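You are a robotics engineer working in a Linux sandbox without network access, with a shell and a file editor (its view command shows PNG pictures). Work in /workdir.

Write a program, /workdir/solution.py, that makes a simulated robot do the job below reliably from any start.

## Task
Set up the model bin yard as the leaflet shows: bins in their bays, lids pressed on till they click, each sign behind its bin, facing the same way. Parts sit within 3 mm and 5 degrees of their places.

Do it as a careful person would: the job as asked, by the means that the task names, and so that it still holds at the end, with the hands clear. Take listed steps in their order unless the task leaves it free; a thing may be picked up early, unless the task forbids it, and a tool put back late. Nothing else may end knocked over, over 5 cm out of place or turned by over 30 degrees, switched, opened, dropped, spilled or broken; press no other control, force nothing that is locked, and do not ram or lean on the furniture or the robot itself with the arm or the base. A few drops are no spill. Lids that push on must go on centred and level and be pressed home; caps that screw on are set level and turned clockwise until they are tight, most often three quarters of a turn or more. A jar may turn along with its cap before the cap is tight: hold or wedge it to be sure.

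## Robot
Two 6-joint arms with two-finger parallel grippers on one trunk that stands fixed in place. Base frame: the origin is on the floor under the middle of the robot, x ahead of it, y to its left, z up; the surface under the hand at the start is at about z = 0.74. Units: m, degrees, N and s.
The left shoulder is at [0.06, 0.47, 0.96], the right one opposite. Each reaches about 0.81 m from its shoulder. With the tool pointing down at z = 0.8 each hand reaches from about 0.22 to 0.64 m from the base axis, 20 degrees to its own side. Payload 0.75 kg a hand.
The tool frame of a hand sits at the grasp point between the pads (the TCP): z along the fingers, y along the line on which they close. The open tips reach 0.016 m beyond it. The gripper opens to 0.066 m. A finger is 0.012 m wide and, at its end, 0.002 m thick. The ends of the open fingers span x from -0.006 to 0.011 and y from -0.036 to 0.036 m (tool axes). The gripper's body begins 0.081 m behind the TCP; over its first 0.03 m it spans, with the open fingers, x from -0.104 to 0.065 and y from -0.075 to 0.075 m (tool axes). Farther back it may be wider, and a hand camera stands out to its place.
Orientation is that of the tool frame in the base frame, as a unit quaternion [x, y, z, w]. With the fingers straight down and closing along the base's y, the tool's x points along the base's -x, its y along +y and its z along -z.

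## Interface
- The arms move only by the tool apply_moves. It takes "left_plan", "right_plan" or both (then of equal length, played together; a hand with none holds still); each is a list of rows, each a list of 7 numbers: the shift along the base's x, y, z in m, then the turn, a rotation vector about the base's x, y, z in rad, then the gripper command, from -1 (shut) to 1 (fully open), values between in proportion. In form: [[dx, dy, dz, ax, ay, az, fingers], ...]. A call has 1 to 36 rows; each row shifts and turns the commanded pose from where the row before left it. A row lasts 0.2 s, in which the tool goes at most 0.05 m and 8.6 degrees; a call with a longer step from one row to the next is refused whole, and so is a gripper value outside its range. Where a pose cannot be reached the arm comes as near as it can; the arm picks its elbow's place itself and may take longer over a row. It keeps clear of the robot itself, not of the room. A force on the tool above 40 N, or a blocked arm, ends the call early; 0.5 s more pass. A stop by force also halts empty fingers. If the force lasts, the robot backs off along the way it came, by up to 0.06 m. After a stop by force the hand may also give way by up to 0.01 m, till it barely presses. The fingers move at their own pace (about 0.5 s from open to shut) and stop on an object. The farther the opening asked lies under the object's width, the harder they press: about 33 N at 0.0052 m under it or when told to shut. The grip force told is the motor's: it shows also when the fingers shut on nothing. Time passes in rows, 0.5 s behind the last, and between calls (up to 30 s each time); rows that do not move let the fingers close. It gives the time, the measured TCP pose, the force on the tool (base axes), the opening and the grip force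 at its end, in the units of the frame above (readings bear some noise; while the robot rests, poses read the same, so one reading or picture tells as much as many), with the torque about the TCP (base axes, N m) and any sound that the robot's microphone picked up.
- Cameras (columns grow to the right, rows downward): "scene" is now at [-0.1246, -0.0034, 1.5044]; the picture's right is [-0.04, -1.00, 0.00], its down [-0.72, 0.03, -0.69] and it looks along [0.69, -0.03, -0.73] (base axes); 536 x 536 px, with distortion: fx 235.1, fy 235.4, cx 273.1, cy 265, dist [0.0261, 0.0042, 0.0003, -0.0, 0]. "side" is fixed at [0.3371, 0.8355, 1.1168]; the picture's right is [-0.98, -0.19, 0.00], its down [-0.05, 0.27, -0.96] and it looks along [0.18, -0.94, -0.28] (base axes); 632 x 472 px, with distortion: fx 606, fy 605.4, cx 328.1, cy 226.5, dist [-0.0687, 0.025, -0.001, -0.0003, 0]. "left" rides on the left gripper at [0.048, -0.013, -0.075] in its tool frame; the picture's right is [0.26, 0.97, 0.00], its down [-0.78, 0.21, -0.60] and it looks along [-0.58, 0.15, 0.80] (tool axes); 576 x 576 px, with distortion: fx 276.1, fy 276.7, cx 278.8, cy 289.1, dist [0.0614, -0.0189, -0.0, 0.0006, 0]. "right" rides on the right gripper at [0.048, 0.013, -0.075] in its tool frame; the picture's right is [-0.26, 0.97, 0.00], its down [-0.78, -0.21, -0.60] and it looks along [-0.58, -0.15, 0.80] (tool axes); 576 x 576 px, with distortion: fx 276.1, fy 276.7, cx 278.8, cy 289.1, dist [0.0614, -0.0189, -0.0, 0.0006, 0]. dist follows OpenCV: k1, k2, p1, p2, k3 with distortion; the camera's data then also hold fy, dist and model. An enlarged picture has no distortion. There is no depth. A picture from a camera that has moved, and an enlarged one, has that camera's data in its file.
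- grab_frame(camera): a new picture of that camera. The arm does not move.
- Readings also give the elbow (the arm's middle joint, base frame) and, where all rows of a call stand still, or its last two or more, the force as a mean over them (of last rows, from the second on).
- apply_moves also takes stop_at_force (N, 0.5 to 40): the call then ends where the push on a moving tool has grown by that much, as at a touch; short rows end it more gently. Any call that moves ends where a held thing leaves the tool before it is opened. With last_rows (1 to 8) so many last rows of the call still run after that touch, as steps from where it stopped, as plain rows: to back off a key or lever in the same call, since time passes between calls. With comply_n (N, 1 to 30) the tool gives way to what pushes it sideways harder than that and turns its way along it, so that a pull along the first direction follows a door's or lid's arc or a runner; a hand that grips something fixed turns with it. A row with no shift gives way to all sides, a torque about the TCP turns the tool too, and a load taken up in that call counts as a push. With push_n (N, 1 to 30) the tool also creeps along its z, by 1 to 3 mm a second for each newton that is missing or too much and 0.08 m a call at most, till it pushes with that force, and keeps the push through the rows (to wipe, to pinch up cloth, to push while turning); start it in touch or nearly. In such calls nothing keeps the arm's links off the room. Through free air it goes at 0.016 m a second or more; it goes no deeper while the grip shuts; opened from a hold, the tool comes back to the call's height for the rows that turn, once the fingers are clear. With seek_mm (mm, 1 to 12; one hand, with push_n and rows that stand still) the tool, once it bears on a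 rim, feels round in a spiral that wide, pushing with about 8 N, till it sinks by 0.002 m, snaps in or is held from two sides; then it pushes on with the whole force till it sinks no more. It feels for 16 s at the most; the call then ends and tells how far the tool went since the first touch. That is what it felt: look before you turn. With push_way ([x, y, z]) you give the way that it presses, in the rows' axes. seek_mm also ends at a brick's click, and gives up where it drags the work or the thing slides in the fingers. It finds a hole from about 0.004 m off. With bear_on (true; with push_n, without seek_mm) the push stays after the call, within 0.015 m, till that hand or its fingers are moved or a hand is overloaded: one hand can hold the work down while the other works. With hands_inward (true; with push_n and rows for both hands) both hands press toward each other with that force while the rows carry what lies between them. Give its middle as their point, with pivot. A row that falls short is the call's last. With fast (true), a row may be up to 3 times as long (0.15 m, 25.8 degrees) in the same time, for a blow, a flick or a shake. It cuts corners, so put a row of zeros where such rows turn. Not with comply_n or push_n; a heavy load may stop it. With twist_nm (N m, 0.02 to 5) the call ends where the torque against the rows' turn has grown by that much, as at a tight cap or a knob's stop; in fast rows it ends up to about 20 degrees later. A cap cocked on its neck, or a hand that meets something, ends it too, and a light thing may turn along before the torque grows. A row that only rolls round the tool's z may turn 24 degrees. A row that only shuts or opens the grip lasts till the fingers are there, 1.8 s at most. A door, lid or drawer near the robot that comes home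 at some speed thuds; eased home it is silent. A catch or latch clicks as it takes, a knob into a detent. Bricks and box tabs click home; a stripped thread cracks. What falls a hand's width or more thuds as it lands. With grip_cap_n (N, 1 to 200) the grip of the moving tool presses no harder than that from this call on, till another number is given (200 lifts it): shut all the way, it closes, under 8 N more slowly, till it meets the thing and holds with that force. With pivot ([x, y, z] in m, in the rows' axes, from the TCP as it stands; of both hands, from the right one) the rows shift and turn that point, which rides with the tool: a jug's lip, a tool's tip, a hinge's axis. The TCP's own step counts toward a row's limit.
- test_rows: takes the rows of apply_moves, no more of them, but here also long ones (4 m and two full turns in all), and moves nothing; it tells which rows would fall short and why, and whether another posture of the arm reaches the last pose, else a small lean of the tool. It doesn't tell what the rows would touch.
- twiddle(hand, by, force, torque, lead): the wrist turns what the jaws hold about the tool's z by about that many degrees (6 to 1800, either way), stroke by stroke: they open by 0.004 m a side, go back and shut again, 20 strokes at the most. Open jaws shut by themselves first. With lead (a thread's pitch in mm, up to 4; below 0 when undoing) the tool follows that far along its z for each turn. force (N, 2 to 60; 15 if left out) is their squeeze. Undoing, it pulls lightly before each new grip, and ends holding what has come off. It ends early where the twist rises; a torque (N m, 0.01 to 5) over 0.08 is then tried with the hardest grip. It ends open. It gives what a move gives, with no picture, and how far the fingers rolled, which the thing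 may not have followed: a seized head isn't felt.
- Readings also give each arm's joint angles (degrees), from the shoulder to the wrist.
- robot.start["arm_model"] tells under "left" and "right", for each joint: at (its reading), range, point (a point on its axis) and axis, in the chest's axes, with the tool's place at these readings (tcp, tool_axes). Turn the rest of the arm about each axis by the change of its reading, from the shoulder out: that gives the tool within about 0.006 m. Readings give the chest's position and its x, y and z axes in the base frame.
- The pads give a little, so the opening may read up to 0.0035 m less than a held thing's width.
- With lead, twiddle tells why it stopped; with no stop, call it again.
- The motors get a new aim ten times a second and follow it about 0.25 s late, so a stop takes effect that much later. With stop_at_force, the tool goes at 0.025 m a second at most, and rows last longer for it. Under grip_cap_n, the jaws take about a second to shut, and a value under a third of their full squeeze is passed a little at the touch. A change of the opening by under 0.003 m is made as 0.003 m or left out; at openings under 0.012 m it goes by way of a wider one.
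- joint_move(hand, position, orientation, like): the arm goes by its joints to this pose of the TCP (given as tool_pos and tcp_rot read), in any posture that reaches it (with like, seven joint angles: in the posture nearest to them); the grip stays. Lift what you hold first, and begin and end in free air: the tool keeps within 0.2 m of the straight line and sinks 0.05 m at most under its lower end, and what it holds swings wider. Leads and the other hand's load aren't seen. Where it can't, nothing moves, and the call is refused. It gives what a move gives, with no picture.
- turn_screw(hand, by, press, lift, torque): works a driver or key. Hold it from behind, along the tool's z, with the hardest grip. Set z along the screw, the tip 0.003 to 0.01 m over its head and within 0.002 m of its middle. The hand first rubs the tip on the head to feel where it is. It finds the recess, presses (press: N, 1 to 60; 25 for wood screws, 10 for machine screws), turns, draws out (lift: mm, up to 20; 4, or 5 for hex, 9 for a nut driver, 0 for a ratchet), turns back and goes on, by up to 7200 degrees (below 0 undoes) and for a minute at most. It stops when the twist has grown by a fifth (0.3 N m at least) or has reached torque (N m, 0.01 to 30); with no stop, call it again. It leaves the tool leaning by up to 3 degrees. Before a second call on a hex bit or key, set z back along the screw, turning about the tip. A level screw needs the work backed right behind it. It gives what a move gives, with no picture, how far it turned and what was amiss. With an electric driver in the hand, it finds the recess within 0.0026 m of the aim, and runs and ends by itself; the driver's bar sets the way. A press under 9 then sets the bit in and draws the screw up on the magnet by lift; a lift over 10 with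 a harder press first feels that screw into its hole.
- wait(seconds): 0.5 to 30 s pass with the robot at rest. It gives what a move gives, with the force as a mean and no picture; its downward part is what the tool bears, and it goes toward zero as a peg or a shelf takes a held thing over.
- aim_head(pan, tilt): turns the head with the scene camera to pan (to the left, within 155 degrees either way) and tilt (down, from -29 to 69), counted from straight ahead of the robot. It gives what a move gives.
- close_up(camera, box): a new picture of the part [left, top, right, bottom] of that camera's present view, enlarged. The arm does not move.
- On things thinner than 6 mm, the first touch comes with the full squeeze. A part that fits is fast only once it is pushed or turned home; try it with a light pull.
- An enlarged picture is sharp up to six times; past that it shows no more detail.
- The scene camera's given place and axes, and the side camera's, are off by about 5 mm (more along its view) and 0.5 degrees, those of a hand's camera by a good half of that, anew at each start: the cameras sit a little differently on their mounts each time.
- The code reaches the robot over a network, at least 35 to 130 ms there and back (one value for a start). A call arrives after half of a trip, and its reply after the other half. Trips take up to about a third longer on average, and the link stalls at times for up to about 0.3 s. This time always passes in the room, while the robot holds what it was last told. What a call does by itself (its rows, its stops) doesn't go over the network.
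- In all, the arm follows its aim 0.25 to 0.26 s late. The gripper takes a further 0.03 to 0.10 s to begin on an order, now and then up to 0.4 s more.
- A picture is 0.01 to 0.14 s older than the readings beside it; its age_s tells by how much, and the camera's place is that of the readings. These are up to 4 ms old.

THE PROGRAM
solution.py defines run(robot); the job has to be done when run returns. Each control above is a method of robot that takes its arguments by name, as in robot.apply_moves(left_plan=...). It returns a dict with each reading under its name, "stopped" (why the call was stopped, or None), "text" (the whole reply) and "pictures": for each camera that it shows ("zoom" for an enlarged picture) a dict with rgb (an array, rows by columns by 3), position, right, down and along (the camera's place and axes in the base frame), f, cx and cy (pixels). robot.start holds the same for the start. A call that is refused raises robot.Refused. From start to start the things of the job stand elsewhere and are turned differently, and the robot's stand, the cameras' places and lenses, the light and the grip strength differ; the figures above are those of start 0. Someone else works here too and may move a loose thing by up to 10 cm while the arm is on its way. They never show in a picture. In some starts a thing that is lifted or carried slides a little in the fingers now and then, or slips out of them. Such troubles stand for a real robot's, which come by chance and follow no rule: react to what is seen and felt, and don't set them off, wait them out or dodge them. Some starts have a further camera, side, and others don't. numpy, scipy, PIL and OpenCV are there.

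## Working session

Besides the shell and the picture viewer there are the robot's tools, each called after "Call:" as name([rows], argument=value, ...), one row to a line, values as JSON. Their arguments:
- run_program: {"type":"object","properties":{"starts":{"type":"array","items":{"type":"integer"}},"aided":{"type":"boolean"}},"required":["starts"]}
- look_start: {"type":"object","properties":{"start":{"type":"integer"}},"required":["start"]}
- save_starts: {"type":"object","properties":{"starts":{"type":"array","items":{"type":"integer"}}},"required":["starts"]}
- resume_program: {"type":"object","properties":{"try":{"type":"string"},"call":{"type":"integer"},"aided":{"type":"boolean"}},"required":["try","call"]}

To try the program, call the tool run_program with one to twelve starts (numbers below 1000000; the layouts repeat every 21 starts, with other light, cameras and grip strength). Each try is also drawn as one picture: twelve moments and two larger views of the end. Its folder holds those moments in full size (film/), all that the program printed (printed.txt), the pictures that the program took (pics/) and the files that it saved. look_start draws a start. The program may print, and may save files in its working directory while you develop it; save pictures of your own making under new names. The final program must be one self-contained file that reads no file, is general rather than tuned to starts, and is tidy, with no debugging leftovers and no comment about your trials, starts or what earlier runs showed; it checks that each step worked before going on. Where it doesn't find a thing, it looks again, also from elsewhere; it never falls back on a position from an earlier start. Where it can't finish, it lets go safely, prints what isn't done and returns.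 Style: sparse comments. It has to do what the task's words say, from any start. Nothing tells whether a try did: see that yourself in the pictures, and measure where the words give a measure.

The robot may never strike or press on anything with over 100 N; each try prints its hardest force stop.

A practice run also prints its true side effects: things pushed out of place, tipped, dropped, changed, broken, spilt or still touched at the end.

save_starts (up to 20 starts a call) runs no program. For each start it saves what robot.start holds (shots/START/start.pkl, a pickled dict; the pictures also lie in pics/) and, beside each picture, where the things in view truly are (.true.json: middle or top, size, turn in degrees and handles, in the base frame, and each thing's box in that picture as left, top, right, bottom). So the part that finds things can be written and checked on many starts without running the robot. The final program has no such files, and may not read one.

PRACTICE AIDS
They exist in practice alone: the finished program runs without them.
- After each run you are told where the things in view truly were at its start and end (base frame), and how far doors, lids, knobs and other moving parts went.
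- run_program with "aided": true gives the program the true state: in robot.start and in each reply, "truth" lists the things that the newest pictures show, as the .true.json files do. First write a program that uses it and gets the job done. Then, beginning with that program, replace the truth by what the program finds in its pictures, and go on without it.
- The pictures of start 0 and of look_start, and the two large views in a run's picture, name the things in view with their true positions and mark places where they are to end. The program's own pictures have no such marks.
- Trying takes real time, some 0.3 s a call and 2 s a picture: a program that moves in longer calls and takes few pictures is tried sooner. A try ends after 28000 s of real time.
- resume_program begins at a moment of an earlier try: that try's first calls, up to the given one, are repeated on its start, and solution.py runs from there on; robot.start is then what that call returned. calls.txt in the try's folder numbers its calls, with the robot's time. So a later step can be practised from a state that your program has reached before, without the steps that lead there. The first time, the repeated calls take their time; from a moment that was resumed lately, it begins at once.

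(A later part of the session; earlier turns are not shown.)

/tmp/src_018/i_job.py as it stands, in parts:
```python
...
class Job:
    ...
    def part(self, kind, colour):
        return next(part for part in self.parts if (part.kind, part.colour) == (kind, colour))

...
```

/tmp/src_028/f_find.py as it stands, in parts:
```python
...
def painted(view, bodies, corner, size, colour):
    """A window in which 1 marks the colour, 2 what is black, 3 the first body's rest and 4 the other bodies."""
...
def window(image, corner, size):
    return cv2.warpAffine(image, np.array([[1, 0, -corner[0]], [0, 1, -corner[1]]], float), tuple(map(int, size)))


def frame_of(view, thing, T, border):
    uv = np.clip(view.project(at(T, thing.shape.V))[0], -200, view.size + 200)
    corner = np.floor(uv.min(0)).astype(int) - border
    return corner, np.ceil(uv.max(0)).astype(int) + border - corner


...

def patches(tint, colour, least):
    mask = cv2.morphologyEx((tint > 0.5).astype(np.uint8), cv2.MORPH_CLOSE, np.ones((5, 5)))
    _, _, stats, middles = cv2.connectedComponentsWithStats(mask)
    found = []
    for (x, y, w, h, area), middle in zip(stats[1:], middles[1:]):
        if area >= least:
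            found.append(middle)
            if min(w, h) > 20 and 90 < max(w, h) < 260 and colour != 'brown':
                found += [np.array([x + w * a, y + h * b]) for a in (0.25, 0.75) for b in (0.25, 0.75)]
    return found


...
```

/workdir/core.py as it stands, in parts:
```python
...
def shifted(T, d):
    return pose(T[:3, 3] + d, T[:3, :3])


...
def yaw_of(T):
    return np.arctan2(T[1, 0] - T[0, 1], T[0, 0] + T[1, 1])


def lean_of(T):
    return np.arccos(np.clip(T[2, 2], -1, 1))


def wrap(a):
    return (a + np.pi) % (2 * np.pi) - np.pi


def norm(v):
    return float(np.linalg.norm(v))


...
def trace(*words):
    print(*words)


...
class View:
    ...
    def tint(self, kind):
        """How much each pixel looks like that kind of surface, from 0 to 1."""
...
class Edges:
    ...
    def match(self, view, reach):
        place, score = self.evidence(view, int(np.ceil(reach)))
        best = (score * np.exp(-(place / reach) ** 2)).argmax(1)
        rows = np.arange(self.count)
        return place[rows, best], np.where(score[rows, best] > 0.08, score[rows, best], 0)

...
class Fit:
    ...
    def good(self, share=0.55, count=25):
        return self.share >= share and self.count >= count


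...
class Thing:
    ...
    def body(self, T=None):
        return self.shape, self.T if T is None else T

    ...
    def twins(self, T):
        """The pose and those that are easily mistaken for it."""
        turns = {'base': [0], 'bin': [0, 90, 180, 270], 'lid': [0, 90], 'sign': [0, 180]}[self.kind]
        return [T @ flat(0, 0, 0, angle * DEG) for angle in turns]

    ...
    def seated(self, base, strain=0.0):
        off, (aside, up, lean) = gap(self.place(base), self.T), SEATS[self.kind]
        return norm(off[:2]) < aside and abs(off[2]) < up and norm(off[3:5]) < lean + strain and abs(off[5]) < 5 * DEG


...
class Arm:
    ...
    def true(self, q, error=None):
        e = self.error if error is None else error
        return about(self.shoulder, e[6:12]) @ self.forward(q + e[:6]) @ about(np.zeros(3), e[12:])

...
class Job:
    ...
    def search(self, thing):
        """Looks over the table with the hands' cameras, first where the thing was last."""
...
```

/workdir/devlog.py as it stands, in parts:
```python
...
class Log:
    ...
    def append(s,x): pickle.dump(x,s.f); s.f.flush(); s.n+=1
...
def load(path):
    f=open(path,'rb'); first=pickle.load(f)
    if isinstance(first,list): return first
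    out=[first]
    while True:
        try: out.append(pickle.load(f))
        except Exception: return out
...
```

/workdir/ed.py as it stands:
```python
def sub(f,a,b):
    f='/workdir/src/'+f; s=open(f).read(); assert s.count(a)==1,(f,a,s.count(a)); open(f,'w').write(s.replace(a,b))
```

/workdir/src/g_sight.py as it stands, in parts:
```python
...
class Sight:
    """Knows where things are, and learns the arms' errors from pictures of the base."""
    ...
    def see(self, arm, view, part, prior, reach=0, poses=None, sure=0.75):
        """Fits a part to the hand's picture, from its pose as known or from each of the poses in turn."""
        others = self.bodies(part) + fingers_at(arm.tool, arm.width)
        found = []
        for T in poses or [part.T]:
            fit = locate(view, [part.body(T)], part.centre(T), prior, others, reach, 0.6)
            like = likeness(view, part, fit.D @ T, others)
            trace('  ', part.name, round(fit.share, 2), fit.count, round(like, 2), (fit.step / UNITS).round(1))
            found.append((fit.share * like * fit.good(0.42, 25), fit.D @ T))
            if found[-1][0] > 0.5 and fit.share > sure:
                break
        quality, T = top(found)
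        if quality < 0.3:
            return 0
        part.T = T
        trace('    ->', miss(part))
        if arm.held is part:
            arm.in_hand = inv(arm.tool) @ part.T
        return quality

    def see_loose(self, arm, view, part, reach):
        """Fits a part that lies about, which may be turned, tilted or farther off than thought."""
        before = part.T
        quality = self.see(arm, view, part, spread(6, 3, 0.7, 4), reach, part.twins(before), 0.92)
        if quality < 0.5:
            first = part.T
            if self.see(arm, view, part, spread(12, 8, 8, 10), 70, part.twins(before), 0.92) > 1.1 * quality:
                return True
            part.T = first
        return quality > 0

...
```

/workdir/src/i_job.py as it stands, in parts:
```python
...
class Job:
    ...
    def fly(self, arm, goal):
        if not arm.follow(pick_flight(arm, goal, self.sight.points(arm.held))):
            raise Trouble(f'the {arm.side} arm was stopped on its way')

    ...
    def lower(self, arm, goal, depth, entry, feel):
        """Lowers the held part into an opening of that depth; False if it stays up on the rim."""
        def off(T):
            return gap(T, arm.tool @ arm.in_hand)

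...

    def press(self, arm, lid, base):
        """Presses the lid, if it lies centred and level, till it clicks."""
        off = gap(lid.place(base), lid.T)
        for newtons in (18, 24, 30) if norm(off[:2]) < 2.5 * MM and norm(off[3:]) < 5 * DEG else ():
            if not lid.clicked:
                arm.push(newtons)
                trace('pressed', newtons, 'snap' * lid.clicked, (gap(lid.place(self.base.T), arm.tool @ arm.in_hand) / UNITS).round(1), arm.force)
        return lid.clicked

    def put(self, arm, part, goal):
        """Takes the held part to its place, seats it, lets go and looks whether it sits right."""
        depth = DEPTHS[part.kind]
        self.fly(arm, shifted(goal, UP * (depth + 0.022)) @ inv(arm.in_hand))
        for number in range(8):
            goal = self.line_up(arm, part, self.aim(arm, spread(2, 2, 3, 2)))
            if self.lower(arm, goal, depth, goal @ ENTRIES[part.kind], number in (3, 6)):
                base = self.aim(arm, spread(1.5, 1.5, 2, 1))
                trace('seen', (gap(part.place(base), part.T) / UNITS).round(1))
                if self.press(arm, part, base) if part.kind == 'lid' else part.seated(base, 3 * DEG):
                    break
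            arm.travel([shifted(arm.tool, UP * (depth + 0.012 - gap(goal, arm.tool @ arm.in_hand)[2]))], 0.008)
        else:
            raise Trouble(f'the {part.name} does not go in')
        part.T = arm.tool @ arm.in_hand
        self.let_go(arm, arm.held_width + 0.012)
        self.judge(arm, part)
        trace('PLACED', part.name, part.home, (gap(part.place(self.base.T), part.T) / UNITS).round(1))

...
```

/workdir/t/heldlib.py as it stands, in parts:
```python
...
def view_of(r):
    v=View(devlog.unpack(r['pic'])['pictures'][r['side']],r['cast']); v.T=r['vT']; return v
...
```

```bash
cd /workdir && cat > t/looseeval.py <<'EOF'
import pickle,numpy as np
np.set_printoptions(precision=2,suppress=True,linewidth=200)
rows=sum((pickle.load(open(f'/tmp/looserows{k}.pkl','rb')) for k in (0,1)),[])
print(len(rows),'wrong now:',[(r[0],r[1],r[2],r[3],round(r[4])) for r in rows if r[3] or abs(r[4])>8])
def show(score,name,n=14):
    m=[]
    for r in rows:
        s=score(r[5]); m.append((s[0]/max(s[1:]),int(np.argmax(s[1:]))+1,r))
    m.sort(key=lambda x:x[0])
    print(name,'percentiles',np.percentile([x[0] for x in m],[0,1,5,25,50]))
    for x,j,r in m[:n]: print('  ',round(x,2),r[0],r[1],r[2],'vs',j,r[5][0],r[5][j])
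show(lambda a:a[:,0]*a[:,1],'now',25)
show(lambda a:a[:,0]*a[:,1]*(1+4*(2*a[:,3]-a[:,4])/(a[:,5]+30)),'w4')
show(lambda a:a[:,0]*a[:,1]*(1+4*(2*a[:,6]-a[:,4])/(a[:,5]+30)),'w4 strict')
show(lambda a:a[:,0]*a[:,1]*(1+0.15*(2*a[:,3]-a[:,4])/(a[:,4]+0.01*a[:,5]+1)),'sat')
EOF
./py t/looseeval.py
```

```text
377 wrong now: [('028_start134', 137, 'yellow', 2, 0), ('028_start134', 139, 'yellow', 2, 0), ('028_start134', 141, 'yellow', 2, 0), ('028_start218', 125, 'yellow', 2, 0), ('028_start218', 127, 'yellow', 2, 0), ('028_start218', 129, 'yellow', 2, 0), ('029_start239', 141, 'yellow', 2, 0), ('029_start239', 145, 'yellow', 2, -1), ('029_start239', 147, 'yellow', 2, 0), ('029_start239', 149, 'yellow', 2, 0), ('022_start108', 157, 'red', 2, 1), ('022_start108', 159, 'red', 2, 1), ('022_start108', 161, 'red', 2, 1), ('023_start114', 168, 'yellow', 0, 16), ('023_start114', 170, 'yellow', 0, 16), ('028_start140', 112, 'yellow', 3, 12), ('028_start197', 192, 'red', 2, -1), ('029_start134', 100, 'yellow', 2, 0), ('029_start134', 102, 'yellow', 2, 0), ('029_start134', 104, 'yellow', 2, 0)]
now percentiles [0.91 0.96 1.01 1.19 1.26]
   0.91 028_start134 139 yellow vs 2 [    0.82     0.94   143.    1036.24  1128.   19048.     930.18] [    0.9      0.94   151.       0.       0.   18837.       0.  ]
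   0.91 028_start134 141 yellow vs 2 [    0.82     0.94   160.    1240.44  1335.   22588.    1137.96] [    0.89     0.94   167.       0.       0.   22289.       0.  ]
   0.94 029_start134 104 yellow vs 2 [    0.82     0.93   148.     932.41   991.   21814.     864.35] [    0.88     0.93   159.       0.       0.   21771.       0.  ]
   0.96 028_start218 125 yellow vs 2 [    0.83     0.9    145.     899.61   994.   18004.     797.07] [    0.88     0.89   136.       0.       0.   18026.       0.  ]
   0.97 029_start239 149 yellow vs 2 [    0.77     0.91   148.    1055.51  1124.   20560.     976.38] [    0.81     0.9    149.       0.       0.   20497.       0.  ]
   0.97 029_start134 100 yellow vs 2 [    0.83     0.9    142.     922.97   972.   18073.     867.08] [    0.87     0.89   142.       0.       0.   18041.       0.  ]
   0.97 028_start134 137 yellow vs 2 [    0.85     0.92   137.     839.53   919.   16807.     744.9 ] [    0.89     0.91   131.       0.       0.   16767.       0.  ]
   0.97 028_start155 196 red vs 2 [    0.64     0.79   114.    1357.23  1462.   21439.    1280.2 ] [    0.7      0.75   109.       0.     392.   21044.       0.  ]
   0.97 028_start197 192 red vs 2 [    0.66     0.78   115.    1223.27  1308.   19618.    1141.56] [    0.72     0.74   107.       0.     354.   19095.       0.  ]
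   0.98 029_start239 141 yellow vs 2 [    0.82     0.91   139.     890.36   947.   17363.     812.47] [    0.86     0.9    130.       0.       0.   17383.       0.  ]
   0.98 028_start218 129 yellow vs 2 [    0.83     0.9    174.    1150.67  1245.   22954.    1044.84] [    0.86     0.89   170.       0.       0.   22874.       0.  ]
   0.98 029_start134 102 yellow vs 2 [    0.85     0.93   134.     699.46   749.   17412.     644.12] [    0.87     0.92   138.       0.       0.   17395.       0.  ]
   0.98 029_start239 145 yellow vs 2 [    0.81     0.92   133.     845.23   903.   16634.     767.06] [    0.83     0.9    125.       0.       0.   16671.       0.  ]
   0.99 029_start239 147 yellow vs 2 [    0.79     0.91   133.     885.92   943.   17418.     813.28] [    0.82     0.89   125.       0.       0.   17414.       0.  ]
   0.99 028_start218 127 yellow vs 2 [    0.84     0.9    157.     966.06  1058.   19440.     860.65] [    0.86     0.88   145.       0.       0.   19394.       0.  ]
   0.99 022_start108 161 red vs 2 [    0.66     0.88   113.    1035.63  1087.   18649.     953.4 ] [    0.67     0.87   111.       0.       0.   18541.       0.  ]
   0.99 022_start108 159 red vs 2 [    0.66     0.88   100.     890.8    937.   16090.     809.34] [    0.67     0.87   101.       0.       0.   16014.       0.  ]
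   1.0 022_start108 157 red vs 2 [    0.67     0.88   116.    1084.51  1127.   19414.    1005.85] [    0.67     0.88   113.       0.       0.   19277.       0.  ]
   1.0 028_start218 231 red vs 2 [    0.69     0.84   124.    1410.64  1513.   21817.    1334.51] [    0.72     0.81   112.       0.     383.   21262.       0.  ]
   1.01 022_start104 143 red vs 2 [    0.68     0.82   107.     636.5    711.   18790.     598.77] [    0.68     0.82   108.       0.       0.   18681.       0.  ]
   1.02 028_start197 196 red vs 2 [    0.63     0.71   112.    1315.96  1385.   19838.    1217.72] [    0.67     0.65   103.       0.     379.   19408.       0.  ]
   1.03 022_start108 155 red vs 2 [    0.67     0.88   110.     963.17  1010.   17333.     882.81] [    0.66     0.88   103.       0.       0.   17247.       0.  ]
   1.03 024_start119 157 red vs 2 [    0.71     0.86   120.     998.57  1088.   18218.     881.41] [    0.7      0.86   112.       0.       0.   18107.       0.  ]
   1.03 022_start104 145 red vs 2 [    0.65     0.81   128.    1083.44  1181.   23109.    1037.56] [    0.64     0.8    122.       0.       0.   23096.       0.  ]
   1.03 028_start140 163 red vs 2 [    0.66     0.84   105.     841.11   942.   17894.     715.24] [    0.64     0.83    98.       0.       0.   17918.       0.  ]
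w4 percentiles [1.09 1.13 1.19 1.35 1.49]
   1.09 029_start134 104 yellow vs 2 [    0.82     0.93   148.     932.41   991.   21814.     864.35] [    0.88     0.93   159.       0.       0.   21771.       0.  ]
   1.09 028_start134 139 yellow vs 2 [    0.82     0.94   143.    1036.24  1128.   19048.     930.18] [    0.9      0.94   151.       0.       0.   18837.       0.  ]
   1.1 028_start134 141 yellow vs 2 [    0.82     0.94   160.    1240.44  1335.   22588.    1137.96] [    0.89     0.94   167.       0.       0.   22289.       0.  ]
   1.13 022_start104 143 red vs 2 [    0.68     0.82   107.     636.5    711.   18790.     598.77] [    0.68     0.82   108.       0.       0.   18681.       0.  ]
   1.13 028_start218 125 yellow vs 2 [    0.83     0.9    145.     899.61   994.   18004.     797.07] [    0.88     0.89   136.       0.       0.   18026.       0.  ]
   1.13 029_start134 102 yellow vs 2 [    0.85     0.93   134.     699.46   749.   17412.     644.12] [    0.87     0.92   138.       0.       0.   17395.       0.  ]
   1.15 028_start134 137 yellow vs 2 [    0.85     0.92   137.     839.53   919.   16807.     744.9 ] [    0.89     0.91   131.       0.       0.   16767.       0.  ]
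   1.15 028_start197 192 red vs 3 [    0.66     0.78   115.    1223.27  1308.   19618.    1141.56] [    0.63     0.78   100.     720.42   791.   18958.     650.51]
   1.15 029_start239 149 yellow vs 2 [    0.77     0.91   148.    1055.51  1124.   20560.     976.38] [    0.81     0.9    149.       0.       0.   20497.       0.  ]
   1.16 029_start134 100 yellow vs 2 [    0.83     0.9    142.     922.97   972.   18073.     867.08] [    0.87     0.89   142.       0.       0.   18041.       0.  ]
   1.16 028_start218 129 yellow vs 2 [    0.83     0.9    174.    1150.67  1245.   22954.    1044.84] [    0.86     0.89   170.       0.       0.   22874.       0.  ]
   1.16 029_start239 141 yellow vs 2 [    0.82     0.91   139.     890.36   947.   17363.     812.47] [    0.86     0.9    130.       0.       0.   17383.       0.  ]
   1.16 028_start218 127 yellow vs 2 [    0.84     0.9    157.     966.06  1058.   19440.     860.65] [    0.86     0.88   145.       0.       0.   19394.       0.  ]
   1.17 029_start239 145 yellow vs 2 [    0.81     0.92   133.     845.23   903.   16634.     767.06] [    0.83     0.9    125.       0.       0.   16671.       0.  ]
w4 strict percentiles [1.05 1.1  1.16 1.33 1.49]
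   1.05 028_start134 139 yellow vs 2 [    0.82     0.94   143.    1036.24  1128.   19048.     930.18] [    0.9      0.94   151.       0.       0.   18837.       0.  ]
   1.06 029_start134 104 yellow vs 2 [    0.82     0.93   148.     932.41   991.   21814.     864.35] [    0.88     0.93   159.       0.       0.   21771.       0.  ]
   1.07 028_start134 141 yellow vs 2 [    0.82     0.94   160.    1240.44  1335.   22588.    1137.96] [    0.89     0.94   167.       0.       0.   22289.       0.  ]
   1.09 028_start218 125 yellow vs 2 [    0.83     0.9    145.     899.61   994.   18004.     797.07] [    0.88     0.89   136.       0.       0.   18026.       0.  ]
   1.1 028_start134 137 yellow vs 2 [    0.85     0.92   137.     839.53   919.   16807.     744.9 ] [    0.89     0.91   131.       0.       0.   16767.       0.  ]
   1.1 029_start134 102 yellow vs 2 [    0.85     0.93   134.     699.46   749.   17412.     644.12] [    0.87     0.92   138.       0.       0.   17395.       0.  ]
   1.11 022_start104 143 red vs 2 [    0.68     0.82   107.     636.5    711.   18790.     598.77] [    0.68     0.82   108.       0.       0.   18681.       0.  ]
   1.12 028_start218 127 yellow vs 2 [    0.84     0.9    157.     966.06  1058.   19440.     860.65] [    0.86     0.88   145.       0.       0.   19394.       0.  ]
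   1.12 028_start218 129 yellow vs 2 [    0.83     0.9    174.    1150.67  1245.   22954.    1044.84] [    0.86     0.89   170.       0.       0.   22874.       0.  ]
   1.12 029_start239 149 yellow vs 2 [    0.77     0.91   148.    1055.51  1124.   20560.     976.38] [    0.81     0.9    149.       0.       0.   20497.       0.  ]
   1.13 029_start239 141 yellow vs 2 [    0.82     0.91   139.     890.36   947.   17363.     812.47] [    0.86     0.9    130.       0.       0.   17383.       0.  ]
   1.13 029_start134 100 yellow vs 2 [    0.83     0.9    142.     922.97   972.   18073.     867.08] [    0.87     0.89   142.       0.       0.   18041.       0.  ]
   1.13 029_start239 145 yellow vs 2 [    0.81     0.92   133.     845.23   903.   16634.     767.06] [    0.83     0.9    125.       0.       0.   16671.       0.  ]
   1.14 029_start239 147 yellow vs 2 [    0.79     0.91   133.     885.92   943.   17418.     813.28] [    0.82     0.89   125.       0.       0.   17414.       0.  ]
sat percentiles [1.01 1.07 1.11 1.31 1.42]
   1.01 028_start134 139 yellow vs 2 [    0.82     0.94   143.    1036.24  1128.   19048.     930.18] [    0.9      0.94   151.       0.       0.   18837.       0.  ]
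   1.02 028_start134 141 yellow vs 2 [    0.82     0.94   160.    1240.44  1335.   22588.    1137.96] [    0.89     0.94   167.       0.       0.   22289.       0.  ]
   1.04 029_start134 104 yellow vs 2 [    0.82     0.93   148.     932.41   991.   21814.     864.35] [    0.88     0.93   159.       0.       0.   21771.       0.  ]
   1.06 028_start218 125 yellow vs 2 [    0.83     0.9    145.     899.61   994.   18004.     797.07] [    0.88     0.89   136.       0.       0.   18026.       0.  ]
   1.07 028_start197 192 red vs 3 [    0.66     0.78   115.    1223.27  1308.   19618.    1141.56] [    0.63     0.78   100.     720.42   791.   18958.     650.51]
   1.07 028_start134 137 yellow vs 2 [    0.85     0.92   137.     839.53   919.   16807.     744.9 ] [    0.89     0.91   131.       0.       0.   16767.       0.  ]
   1.07 029_start239 149 yellow vs 2 [    0.77     0.91   148.    1055.51  1124.   20560.     976.38] [    0.81     0.9    149.       0.       0.   20497.       0.  ]
   1.08 029_start134 100 yellow vs 2 [    0.83     0.9    142.     922.97   972.   18073.     867.08] [    0.87     0.89   142.       0.       0.   18041.       0.  ]
   1.08 028_start218 129 yellow vs 2 [    0.83     0.9    174.    1150.67  1245.   22954.    1044.84] [    0.86     0.89   170.       0.       0.   22874.       0.  ]
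   1.09 029_start239 141 yellow vs 2 [    0.82     0.91   139.     890.36   947.   17363.     812.47] [    0.86     0.9    130.       0.       0.   17383.       0.  ]
   1.09 029_start134 102 yellow vs 2 [    0.85     0.93   134.     699.46   749.   17412.     644.12] [    0.87     0.92   138.       0.       0.   17395.       0.  ]
   1.09 028_start218 127 yellow vs 2 [    0.84     0.9    157.     966.06  1058.   19440.     860.65] [    0.86     0.88   145.       0.       0.   19394.       0.  ]
   1.09 029_start239 145 yellow vs 2 [    0.81     0.92   133.     845.23   903.   16634.     767.06] [    0.83     0.9    125.       0.       0.   16671.       0.  ]
   1.1 028_start176 174 red vs 3 [    0.77     0.9    135.    1361.44  1442.   20703.    1293.04] [    0.7      0.91   116.     787.88   860.   19893.     716.93]
```

```bash
cd /workdir && ./py - <<'EOF'
from ed import sub
sub('f_find.py', """def patches(tint, colour, least):
""", """def wheel_odds(view, thing, T, others):
    \"\"\"Above 1 if the wheels that would show are seen, below 1 if not: this tells a bin's back from its front.\"\"\"
    corner, size = frame_of(view, thing, T, 1)
    marks = painted(view, [thing.body(T), *others], corner, size, thing.colour)
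    evidence = window(2 * view.tint('black') - 1, corner, size)[marks == 2].sum() / ((marks == 1).sum() + 30)
    return np.exp(np.clip(6 * evidence, -0.45, 0.45))


def patches(tint, colour, least):
""")
sub('g_sight.py', """            found.append((fit.share * like * fit.good(0.42, 25), fit.D @ T))
            if found[-1][0] > 0.5 and fit.share > sure:
                break
        quality, T = top(found)
""", """            quality = fit.share * like * fit.good(0.42, 25)
            found.append((quality * wheel_odds(view, part, fit.D @ T, others), quality, fit.D @ T))
            if quality > 0.5 and fit.share > sure:
                break
        _, quality, T = top(found)
""")
sub('g_sight.py', """reach, part.twins(before), 0.92)
""", """reach, part.twins(before), 1)
""")
sub('g_sight.py', """70, part.twins(before), 0.92) >""", """70, part.twins(before), 1) >""")
EOF
cat > t/loosetest2.py <<'EOF'
from t.heldlib import *
import json,core
core.trace=lambda *a:None
def truth(start):
    out={}
    for f in glob.glob(f'/workdir/shots/{start%21}/pics/*.true.json'):
        for x in json.load(open(f))['things']: out[x['name']]=x
    return out
class A: held=None
n=0
for f in sorted(glob.glob('/tmp/loose/*.pkl'))[int(sys.argv[1])::2]:
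    start=int(f[-7:-4]); tr=truth(start)
    for r in pickle.load(open(f,'rb')):
        s=Sight.__new__(Sight); s.base=TH['base']; s.parts=[t for t in TH.values() if t.kind!='base']
        for k,T in r['things'].items(): TH[k].T=T
        a=A(); a.tool=r['tool']; a.width=r['width']; th=TH[r['name']]
        ok=s.see_loose(a,view_of(r),th,r['reach']); n+=1
        dev=wrap(yaw_of(th.T)-tr[th.colour+' model bin']['yaw']*DEG)/DEG
        ch=gap(r['after'],th.T)/UNITS
        if ok!=r['ok'] or norm(ch[:3])>1.5 or norm(ch[3:])>2 or (abs(dev)>8 and not r['taken']): print(f[-16:-4],r['i'],th.colour,r['ok'],ok,'taken' if r['taken'] else '','dev',round(dev),'lean',round(lean_of(th.T)/DEG),ch.round(1))
print(n)
EOF
time (./py t/loosetest2.py 0 > /tmp/l0.txt & ./py t/loosetest2.py 1 > /tmp/l1.txt; wait); cat /tmp/l0.txt /tmp/l1.txt
```

```text
028_start134 137 yellow True True  dev 0 lean 0 [ -0.4  -1.    0.2  -0.4  -0.9 179.9]
028_start134 139 yellow True True  dev -1 lean 0 [ -0.4  -1.1   0.4  -0.6  -1.3 179.9]
028_start134 141 yellow True True  dev -1 lean 0 [ -0.3  -0.9   0.3  -0.3  -1.  179.9]
028_start134 177 yellow True True taken dev 117 lean 15 [  0.3   0.2  -0.1  48.    2.7 173.4]
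028_start134 179 yellow True True taken dev 118 lean 16 [  0.2   0.5   0.1  48.5   2.9 173.3]
028_start218 125 yellow True True  dev -1 lean 0 [ -0.2  -0.8   0.2  -0.2  -0.6 179.9]
028_start218 127 yellow True True  dev 0 lean 0 [ -0.2  -0.9   0.2  -0.2  -0.5 179.9]
028_start218 129 yellow True True  dev 0 lean 0 [ -0.2  -0.8   0.2  -0.1  -0.4 179.9]
028_start218 177 yellow True True taken dev 115 lean 15 [  0.1   0.1  -0.1  45.5   0.8 174.1]
029_start239 141 yellow True True  dev -1 lean 0 [ -0.3  -0.7   0.2  -0.1  -0.3 179.9]
029_start239 145 yellow True True  dev 0 lean 0 [  -0.3   -0.7    0.2    0.2    0.4 -180. ]
029_start239 147 yellow True True  dev -1 lean 0 [ -0.3  -0.9   0.1  -0.2  -0.6 180. ]
029_start239 149 yellow True True  dev -1 lean 0 [ -0.2  -0.8   0.2  -0.   -0.4 179.9]
209
022_start108 157 red True True  dev 1 lean 0 [  -0.4   -0.2    0.2    1.1    0.1 -180. ]
022_start108 159 red True True  dev 1 lean 0 [ -0.5  -0.3   0.4  -0.8  -0.4 179.9]
022_start108 161 red True True  dev 1 lean 0 [  -0.3   -0.1    0.3    0.5    0.2 -180. ]
023_start114 168 yellow True True  dev 16 lean 0 [0. 0. 0. 0. 0. 0.]
023_start114 170 yellow True True  dev 16 lean 0 [0. 0. 0. 0. 0. 0.]
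028_start140 112 yellow True True  dev 4 lean 6 [ -6.    6.4   4.    8.8  -4.9 -97.4]
028_start197 192 red True True  dev 0 lean 0 [  -1.4    1.7    0.5    0.    -0.  -179.2]
029_start134 100 yellow True True  dev -1 lean 0 [ -0.2  -0.7   0.2   0.   -0.7 179.9]
029_start134 102 yellow True True  dev -1 lean 0 [ -0.2  -0.6   0.2  -0.5  -1.3 179.9]
029_start134 104 yellow True True  dev 0 lean 0 [ -0.1  -0.2   0.2  -0.5  -1.3 179.9]
189
real	3m36.412s
user	6m51.242s
sys	0m1.831s
```

```bash
cd /workdir && cat > t/twinstat.py <<'EOF'
import glob,re,numpy as np,collections
out=collections.defaultdict(list)
for d in sorted(glob.glob('/workdir/runs/02[2-9]*/trace.txt')+glob.glob('/workdir/runs/03*/trace.txt')):
    cur=None; grp=collections.defaultdict(list)
    for l in open(d):
        m=re.search(r'TAKE (\w+ \w+)',l)
        if m: cur=m.group(1)
        if re.search(r'\] grip ',l): cur=None
        m=re.match(r'\[(\d+) \d+s\]    (\w+ \w+) ([\d.]+) (\d+) ([\d.]+) ',l)
        if m and m.group(2)==cur: grp[int(m.group(1)),cur].append(float(m.group(3))*float(m.group(5)))
    for (i,name),q in grp.items():
        if len(q)==2: out[name.split()[1]].append((round(q[0]/max(q[1],.01),2),d[-22:-10],i,name,round(q[0],2)))
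for k,v in out.items(): print(k,len(v),np.percentile([x[0] for x in v],[0,1,5,50]),sorted(v)[:14])
EOF
./py t/twinstat.py; awk '/TAKE blue lid/{f=1} f{print} /PLACED blue lid/{exit}' runs/029_start107/trace.txt | grep -v "     ->\|   base " | cut -c1-130 | head -80
```

```text
lid 186 [0.6    0.6285 1.0625 1.47  ] [(0.6, '024_start117', 332, 'yellow lid', 0.51), (0.62, '023_start113', 310, 'blue lid', 0.56), (0.63, '029_start134', 434, 'yellow lid', 0.55), (0.63, '029_start239', 317, 'blue lid', 0.52), (0.67, '024_start118', 224, 'blue lid', 0.54), (0.78, '028_start197', 281, 'blue lid', 0.55), (0.96, '022_start104', 301, 'yellow lid', 0.7), (1.02, '024_start123', 315, 'yellow lid', 0.7), (1.04, '028_start197', 335, 'yellow lid', 0.69), (1.06, '028_start140', 337, 'yellow lid', 0.83), (1.07, '029_start239', 368, 'yellow lid', 0.69), (1.11, '028_start176', 326, 'yellow lid', 0.68), (1.11, '029_start240', 299, 'yellow lid', 0.67), (1.12, '023_start114', 377, 'yellow lid', 0.66)]
sign 168 [1.57 1.57 1.67 2.01] [(1.57, '023_start113', 456, 'green sign', 0.61), (1.57, '023_start113', 484, 'blue sign', 0.66), (1.57, '028_start176', 433, 'blue sign', 0.68), (1.6, '023_start113', 482, 'blue sign', 0.66), (1.62, '029_start239', 467, 'blue sign', 0.68), (1.64, '028_start176', 431, 'blue sign', 0.69), (1.65, '024_start120', 378, 'green sign', 0.6), (1.66, '024_start120', 375, 'green sign', 0.57), (1.67, '028_start148', 414, 'blue sign', 0.71), (1.67, '028_start176', 406, 'green sign', 0.57), (1.68, '023_start113', 454, 'green sign', 0.66), (1.68, '028_start176', 403, 'green sign', 0.55), (1.69, '024_start120', 373, 'green sign', 0.61), (1.69, '028_start140', 428, 'green sign', 0.52)]
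bin 1 [0.61 0.61 0.61 0.61] [(0.61, '028_start218', 178, 'yellow bin', 0.4)]
[195 284s] TAKE blue lid True 21.172930757847457 [-0.  0. -1.] 0.011
[198 293s]    blue lid 0.93 160 0.94 [-1.8 -1.  -0.4  0.2  1.  -0.3]
[198 293s]    yellow lid 0.78 128 0.98 [-1.5 -1.2 -0.6 -0.3 -0.3 -0.5]
[200 295s]    blue lid 0.93 155 0.93 [ 0.1 -0.   0.3  0.2  0.8 -0.1]
[202 297s] grip blue lid 0.0108 [ 0.2 -0.6  0.5 -0.5  0.3  0.2]
[204 299s]    blue lid 0.93 130 0.89 [ 0.2 -1.9 -0.1  0.2  1.5 -0.6]
[206 303s]    blue lid 0.91 106 0.97 [-0.2 -0.1  0.4  0.1 -2.4 -0.2]
[209 306s]    unmoved 0.93 0.89 [ 0.2  0.2  0.4  0.8 -0.6  0.1]
[209 306s] above [ 0.7  1.2 10.1  0.1  0.1 -0.4]
[210 307s] hover [ 1.4 -0.8 11.2 -0.1  0.2 -0.2]
[211 309s] hover [ 1.5  0.4 11.2  0.1 -0.   0.1]
[212 310s] hover [ 0.3 -0.6  8.4  0.   0.   0.1]
[213 311s] enter [-1.3  0.3  3.5  0.1 -0.2  0. ] [ 4.   4.4 14.6]
[214 311s]    unmoved 0.64 0.87 [ 0.2  0.3  1.2  1.8  0.6 -0. ]
[214 311s]    blue lid 0.87 107 0.98 [ 0.2  0.3  1.2  1.8  0.6 -0. ]
[214 311s] seen [-2.7  2.4  4.5  2.   0.2  0.1]
[216 313s]    unmoved 0.9 0.92 [ 0.4  0.4  0.6  0.6 -0.9  0.3]
[219 316s]    unmoved 0.86 0.92 [-0.2 -0.1 -0.5 -0.6  0.1  0.1]
[219 316s] above [-2.1  0.3 12.4 -0.2 -0.2  0.2]
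[220 318s] hover [ 0.2  1.8 11.5  0.3  0.1  0.2]
[221 319s] hover [ 1.6  1.5 11.3  0.2 -0.1  0.1]
[222 320s] hover [ 0.4 -0.8  8.1 -0.1  0.  -0. ]
[223 322s] hover [ 0.2 -0.5  8.3 -0.  -0.  -0.1]
[224 323s] enter [ 0.4  0.5  3.3  0.5 -0.4 -0.2] [2.8 3.3 6.6]
[225 324s] down [ 0.6  0.9  3.1  0.3 -0.4 -0.1] [-5.3 -9.8  7.2]
[226 324s]    unmoved 0.85 0.92 [-0.2 -0.1 -0.6 -0.8 -0.2  0.3]
[226 324s] seen [-0.8  2.8  2.9  0.4 -0.4 -0. ]
[228 326s]    unmoved 0.86 0.92 [-0.2 -0.2 -0.6 -0.6 -0.2  0.2]
[230 328s]    unmoved 0.87 0.92 [-0.1 -0.1 -0.5 -0.7 -0.2  0.2]
[230 328s] above [-1.9  1.3 11.6 -0.4  0.2 -0. ]
[231 329s] hover [-0.1  1.5 13.3  0.4 -0.3 -0.1]
[232 330s] hover [-1.1  0.3 11.1  0.2 -0.1 -0.1]
[233 332s] hover [ 0.3 -0.8 11.5  0.1  0.  -0.1]
[234 333s] hover [ 1.1  0.7  9.5  0.3 -0.   0.2]
[235 335s] hover [ 2.2  0.3 10.6  0.1 -0.3  0.2]
[236 336s] hover [ 0.2 -0.7  6.7 -0.  -0.   0.2]
[237 337s] enter [ 0.1  0.8  3.1  0.4 -0.3  0. ] [-1.2 -1.9  6.6]
[238 339s] down [ 0.4  1.4  3.1  0.4 -0.1  0. ] [-6.1 -9.   6.8]
[239 339s]    unmoved 0.85 0.93 [-0.1 -0.1 -0.6 -0.6 -0.3  0.1]
[239 339s] seen [-0.6  2.9  2.9  0.4 -0.2  0. ]
[241 340s]    unmoved 0.87 0.88 [-0.1 -0.1 -0.4 -0.2 -0.5 -0.1]
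[243 342s]    unmoved 0.88 0.88 [-0.1 -0.1 -0.3 -0.3 -0.5 -0. ]
[243 342s] above [ 0.2  1.7 12.3  0.3 -0.2  0. ]
[244 344s] hover [ 0.  -1.6 10.9 -0.  -0.1 -0. ]
[245 345s] hover [-0.6 -1.5 10.9 -0.   0.1 -0.1]
[246 346s] hover [ 0.9  1.2 10.8  0.2 -0.1  0.1]
[247 348s] hover [0.4 0.1 8.7 0.  0.  0.1]
[248 349s] enter [ 0.6  0.6  3.3  0.4 -0.2  0.2] [0.6 3.3 4.5]
[249 350s] down [ 0.6  1.   3.1  0.5 -0.4  0. ] [-5.2 -8.8  3.6]
[250 350s]    unmoved 0.9 0.88 [ 0.  -0.1 -0.1  0.  -0.8 -0.1]
[250 350s] seen [-0.3  2.5  2.9  0.5 -0.4  0.1]
[252 352s]    unmoved 0.87 0.91 [-0.1 -0.1 -0.5 -0.4 -0.5 -0. ]
[254 354s]    unmoved 0.87 0.88 [-0.  -0.1 -0.3 -0.4 -0.6  0. ]
[254 354s] above [-0.9  0.9 10.5 -0.  -0.   0.1]
[255 355s] hover [ 0.2 -0.7 11.1 -0.  -0.1 -0. ]
[256 357s] hover [ 0.1  0.1 12.5 -0.   0.1 -0. ]
[257 358s] enter [ 1.1  2.   3.4  0.5 -0.1 -0. ] [1.2 1.9 3.2]
[258 359s] down [ 1.5  2.   3.1  0.5 -0.4  0. ] [0.2 0.6 8.2]
[259 359s]    unmoved 0.84 0.86 [ 0.  -0.1 -0.1  0.  -1.  -0.1]
[259 359s] seen [ 0.2  3.3  2.9  0.5 -0.3  0.1]
[261 361s]    unmoved 0.9 0.88 [-0.  -0.1 -0.2 -0.2 -1.  -0.1]
[264 364s]    unmoved 0.92 0.93 [-0.  -0.1 -0.3 -0.5 -0.6  0.1]
[264 364s] above [ 0.  -0.1 11.  -0.1 -0.1  0. ]
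[265 366s] enter [ 0.5 -1.2  3.1  0.2 -0.3 -0. ] [1.3 3.3 5.4]
[266 367s] down [ 0.7 -0.   2.8  0.4 -0.3 -0.2] [ -4.6 -10.7   9.5]
[267 367s]    unmoved 0.88 0.9 [ 0.  -0.1 -0.3 -0.3 -0.6  0.1]
[267 367s] seen [-0.4  1.7  2.8  0.3 -0.3 -0.2]
[268 369s]    ! ['heard: snap']
[268 369s] pressed 18 snap [ 1.3  1.2  1.8  0.5 -0.3 -0.3] [-2.9 -7.5 19.1]
[271 372s]    blue lid 0.89 133 0.98 [-0.6 -0.9  0.7  1.2  0.6 -0. ]
[271 372s]    blue lid 0.76 110 0.96 [-0.6  0.5  3.4  2.   0.2 -0.1]
[271 372s] judged [-0.7 -0.7  0.7  1.2  0.6 -0. ]
[271 372s] PLACED blue lid True [0. 0. 0. 0. 0. 0.]
```

```bash
cd /workdir && ./py - <<'EOF'
from ed import sub
sub('i_job.py', """    def press(self, arm, lid, base):
""", """    def press(self, arm, lid, base, leeway):
""")
sub('i_job.py', """if norm(off[:2]) < 2.5 * MM and norm(off[3:]) < 5 * DEG else ():
""", """if norm(off[:2]) < leeway and norm(off[3:]) < 5 * DEG else ():
""")
sub('i_job.py', """        depth = DEPTHS[part.kind]
        self.fly(arm, shifted(goal, UP * (depth + 0.022)) @ inv(arm.in_hand))
""", """        depth, is_lid = DEPTHS[part.kind], part.kind == 'lid'
        self.fly(arm, shifted(goal, UP * (depth + 0.022)) @ inv(arm.in_hand))
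""")
sub('i_job.py', """            if self.lower(arm, goal, depth, goal @ ENTRIES[part.kind], number in (3, 6)):
""", """            feel = number in (3, 6)
            # a lid sinks in so little that only a press tells for sure
            if self.lower(arm, goal, depth, goal @ ENTRIES[part.kind], feel) or (is_lid and feel):
""")
sub('i_job.py', """                if self.press(arm, part, base) if part.kind == 'lid' else part.seated(base, 3 * DEG):
""", """                if self.press(arm, part, base, min(2.6 + 0.6 * number, 4) * MM) if is_lid else part.seated(base, 3 * DEG):
""")
EOF
sed -n 45,60p runs/029_start114/trace.txt | cut -c1-160; grep -n -B12 "TROUBLE" runs/029_start114/trace.txt | cut -c1-160; grep -n -B14 "TROUBLE" runs/029_start239/trace.txt | grep -v "     ->" | cut -c1-160;  grep -n "base off\|slide" runs/029_start239/trace.txt | cut -c1-160
```

```text
[49 93s]   base left 0.92 577 [-2.5  0.6 -1.2  0.2  0.  -0.1]
[49 93s]     ->  [-0.   0.1  0.1  0.7 -0.2  0.6]
[51 99s]   base left 0.99 757 [-0.8 -0.2 -0.6  0.1  0.1  0. ]
[51 99s]     ->  [-0.1 -0.   0.2  0.8 -0.2  0.5]
[54 104s]   base left 0.07 33 [-12.2  -1.9  -0.2   0.1   0.    1.1]
[54 104s]   base left 0.07 51 [ 31.9 -39.9  -0.8  -0.1  -0.1   0.6]
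[54 104s] TROUBLE the base is not where it was 
[61 113s] find base 0.95
[63 118s]   base left 0.94 690 [ 0.2  0.3 -0.2  0.1  0.1  0.1]
[63 118s]     ->  [-0.1  0.   0.1  0.8 -0.3  0.5]
[63 118s] mend 0.9585730724971231 833 [-0.011  0.401  0.407  0.042  0.048 -0.127]
[63 118s] check blue bin 0.84
[63 118s] check yellow bin 0.89
[63 118s] check red bin 0.85
[63 118s] check green bin 0.87
[63 118s] check blue lid 0.88
39-[44 80s]   base right 0.88 627 [  2.6 -22.2   0.1  -0.1   0.1   5.7]
40-[44 80s]     ->  [-0.2  0.   0.1  1.5 -1.3 -0.5]
41-[44 80s] base off [-39.813 152.52    0.      0.      0.     -5.239]
42-[44 80s] slide left [-20.  58.  23.] [ 0.  0. -1.] 16 16
43-[47 90s]   base left 0.94 688 [-1.6 -3.   0.1 -0.6  1.   0.9]
44-[47 90s]     ->  [-0.1 -0.   0.   1.2 -0.1  0.7]
45-[49 93s]   base left 0.92 577 [-2.5  0.6 -1.2  0.2  0.  -0.1]
46-[49 93s]     ->  [-0.   0.1  0.1  0.7 -0.2  0.6]
47-[51 99s]   base left 0.99 757 [-0.8 -0.2 -0.6  0.1  0.1  0. ]
48-[51 99s]     ->  [-0.1 -0.   0.2  0.8 -0.2  0.5]
49-[54 104s]   base left 0.07 33 [-12.2  -1.9  -0.2   0.1   0.    1.1]
50-[54 104s]   base left 0.07 51 [ 31.9 -39.9  -0.8  -0.1  -0.1   0.6]
51:[54 104s] TROUBLE the base is not where it was 
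176-[147 242s]    yellow bin 0.79 134 0.91 [-0.1 -0.5  0.1 -0.4  0.2 -0. ]
177-[147 242s]    yellow bin 0.46 86 0.81 [-0.4  1.6 -0.8  2.7 -0.   1.1]
179-[147 242s]    blue bin 0.74 56 0.95 [-0.3 -0.2  0.3  0.  -0.3  0.2]
181-[149 245s]    yellow bin 0.8 148 0.9 [-0.1  0.1 -0.  -0.2  0.1  0.1]
182-[149 245s]    yellow bin 0.57 103 0.83 [-1.1 -0.2  0.8  0.8 -0.8 -0.1]
183-[149 245s]    yellow bin 0.77 148 0.91 [-0.2 -0.4  0.2 -0.6  0.2 -0. ]
184-[149 245s]    yellow bin 0.49 103 0.82 [-1.1 -0.1  0.7  0.9 -0.9 -0. ]
186-[153 251s] grip yellow bin 0.0467 [ 0.2 -0.6  0.6  0.2 -0.4  0. ]
187-[155 252s]    yellow bin 0.79 161 0.95 [-0.1 -0.1 -0.7  0.3  0.   0.1]
189-[156 260s]    ! ['stopped in row 31 (left hand): the held thing left the tool; the commanded pose is now the measured one']
190:[156 260s] TROUBLE the yellow bin slipped out 
21:[12 20s] base off [-197.893  282.144    0.       0.       0.    -110.944]
22:[12 20s] slide right [-20.     58.     28.333] [ 0.     0.276 -0.961] 25 38
32:[31 60s] base off [-166.847  233.526    0.       0.       0.     -89.033]
33:[31 60s] slide left [-20.  58.  25.] [ 0.5    0.    -0.866] 21 35
42:[41 82s] base off [-178.541  248.277    0.       0.       0.     -87.611]
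43:[41 82s] slide right [-20.     58.     28.333] [ 0.     0.276 -0.961] 22 35
53:[59 110s] base off [-155.882  232.098    0.       0.       0.     -79.956]
54:[59 110s] slide left [20.    58.    25.667] [ 0.643  0.    -0.766] 19 32
67:[83 146s] base off [-40.063 152.149   0.      0.      0.     -3.64 ]
68:[83 146s] slide left [  0. -25.  11.] [ 0.  0. -1.] 16 16
80:[106 174s] base off [3.82  2.005 0.    0.    0.    2.231]
358:[239 398s] base off [   3.919 -298.191    0.       0.       0.       2.239]
359:[239 398s] slide right [140.     58.     25.667] [-0.643  0.    -0.766] 31 32
374:[269 448s] base off [-19.476 -17.016   0.      0.      0.      1.637]
375:[269 448s] slide left [-160.   58.   25.] [ 0.5    0.    -0.866] 3 3
385:[287 472s] base off [-13.782 -16.36    0.      0.      0.     -0.462]
```

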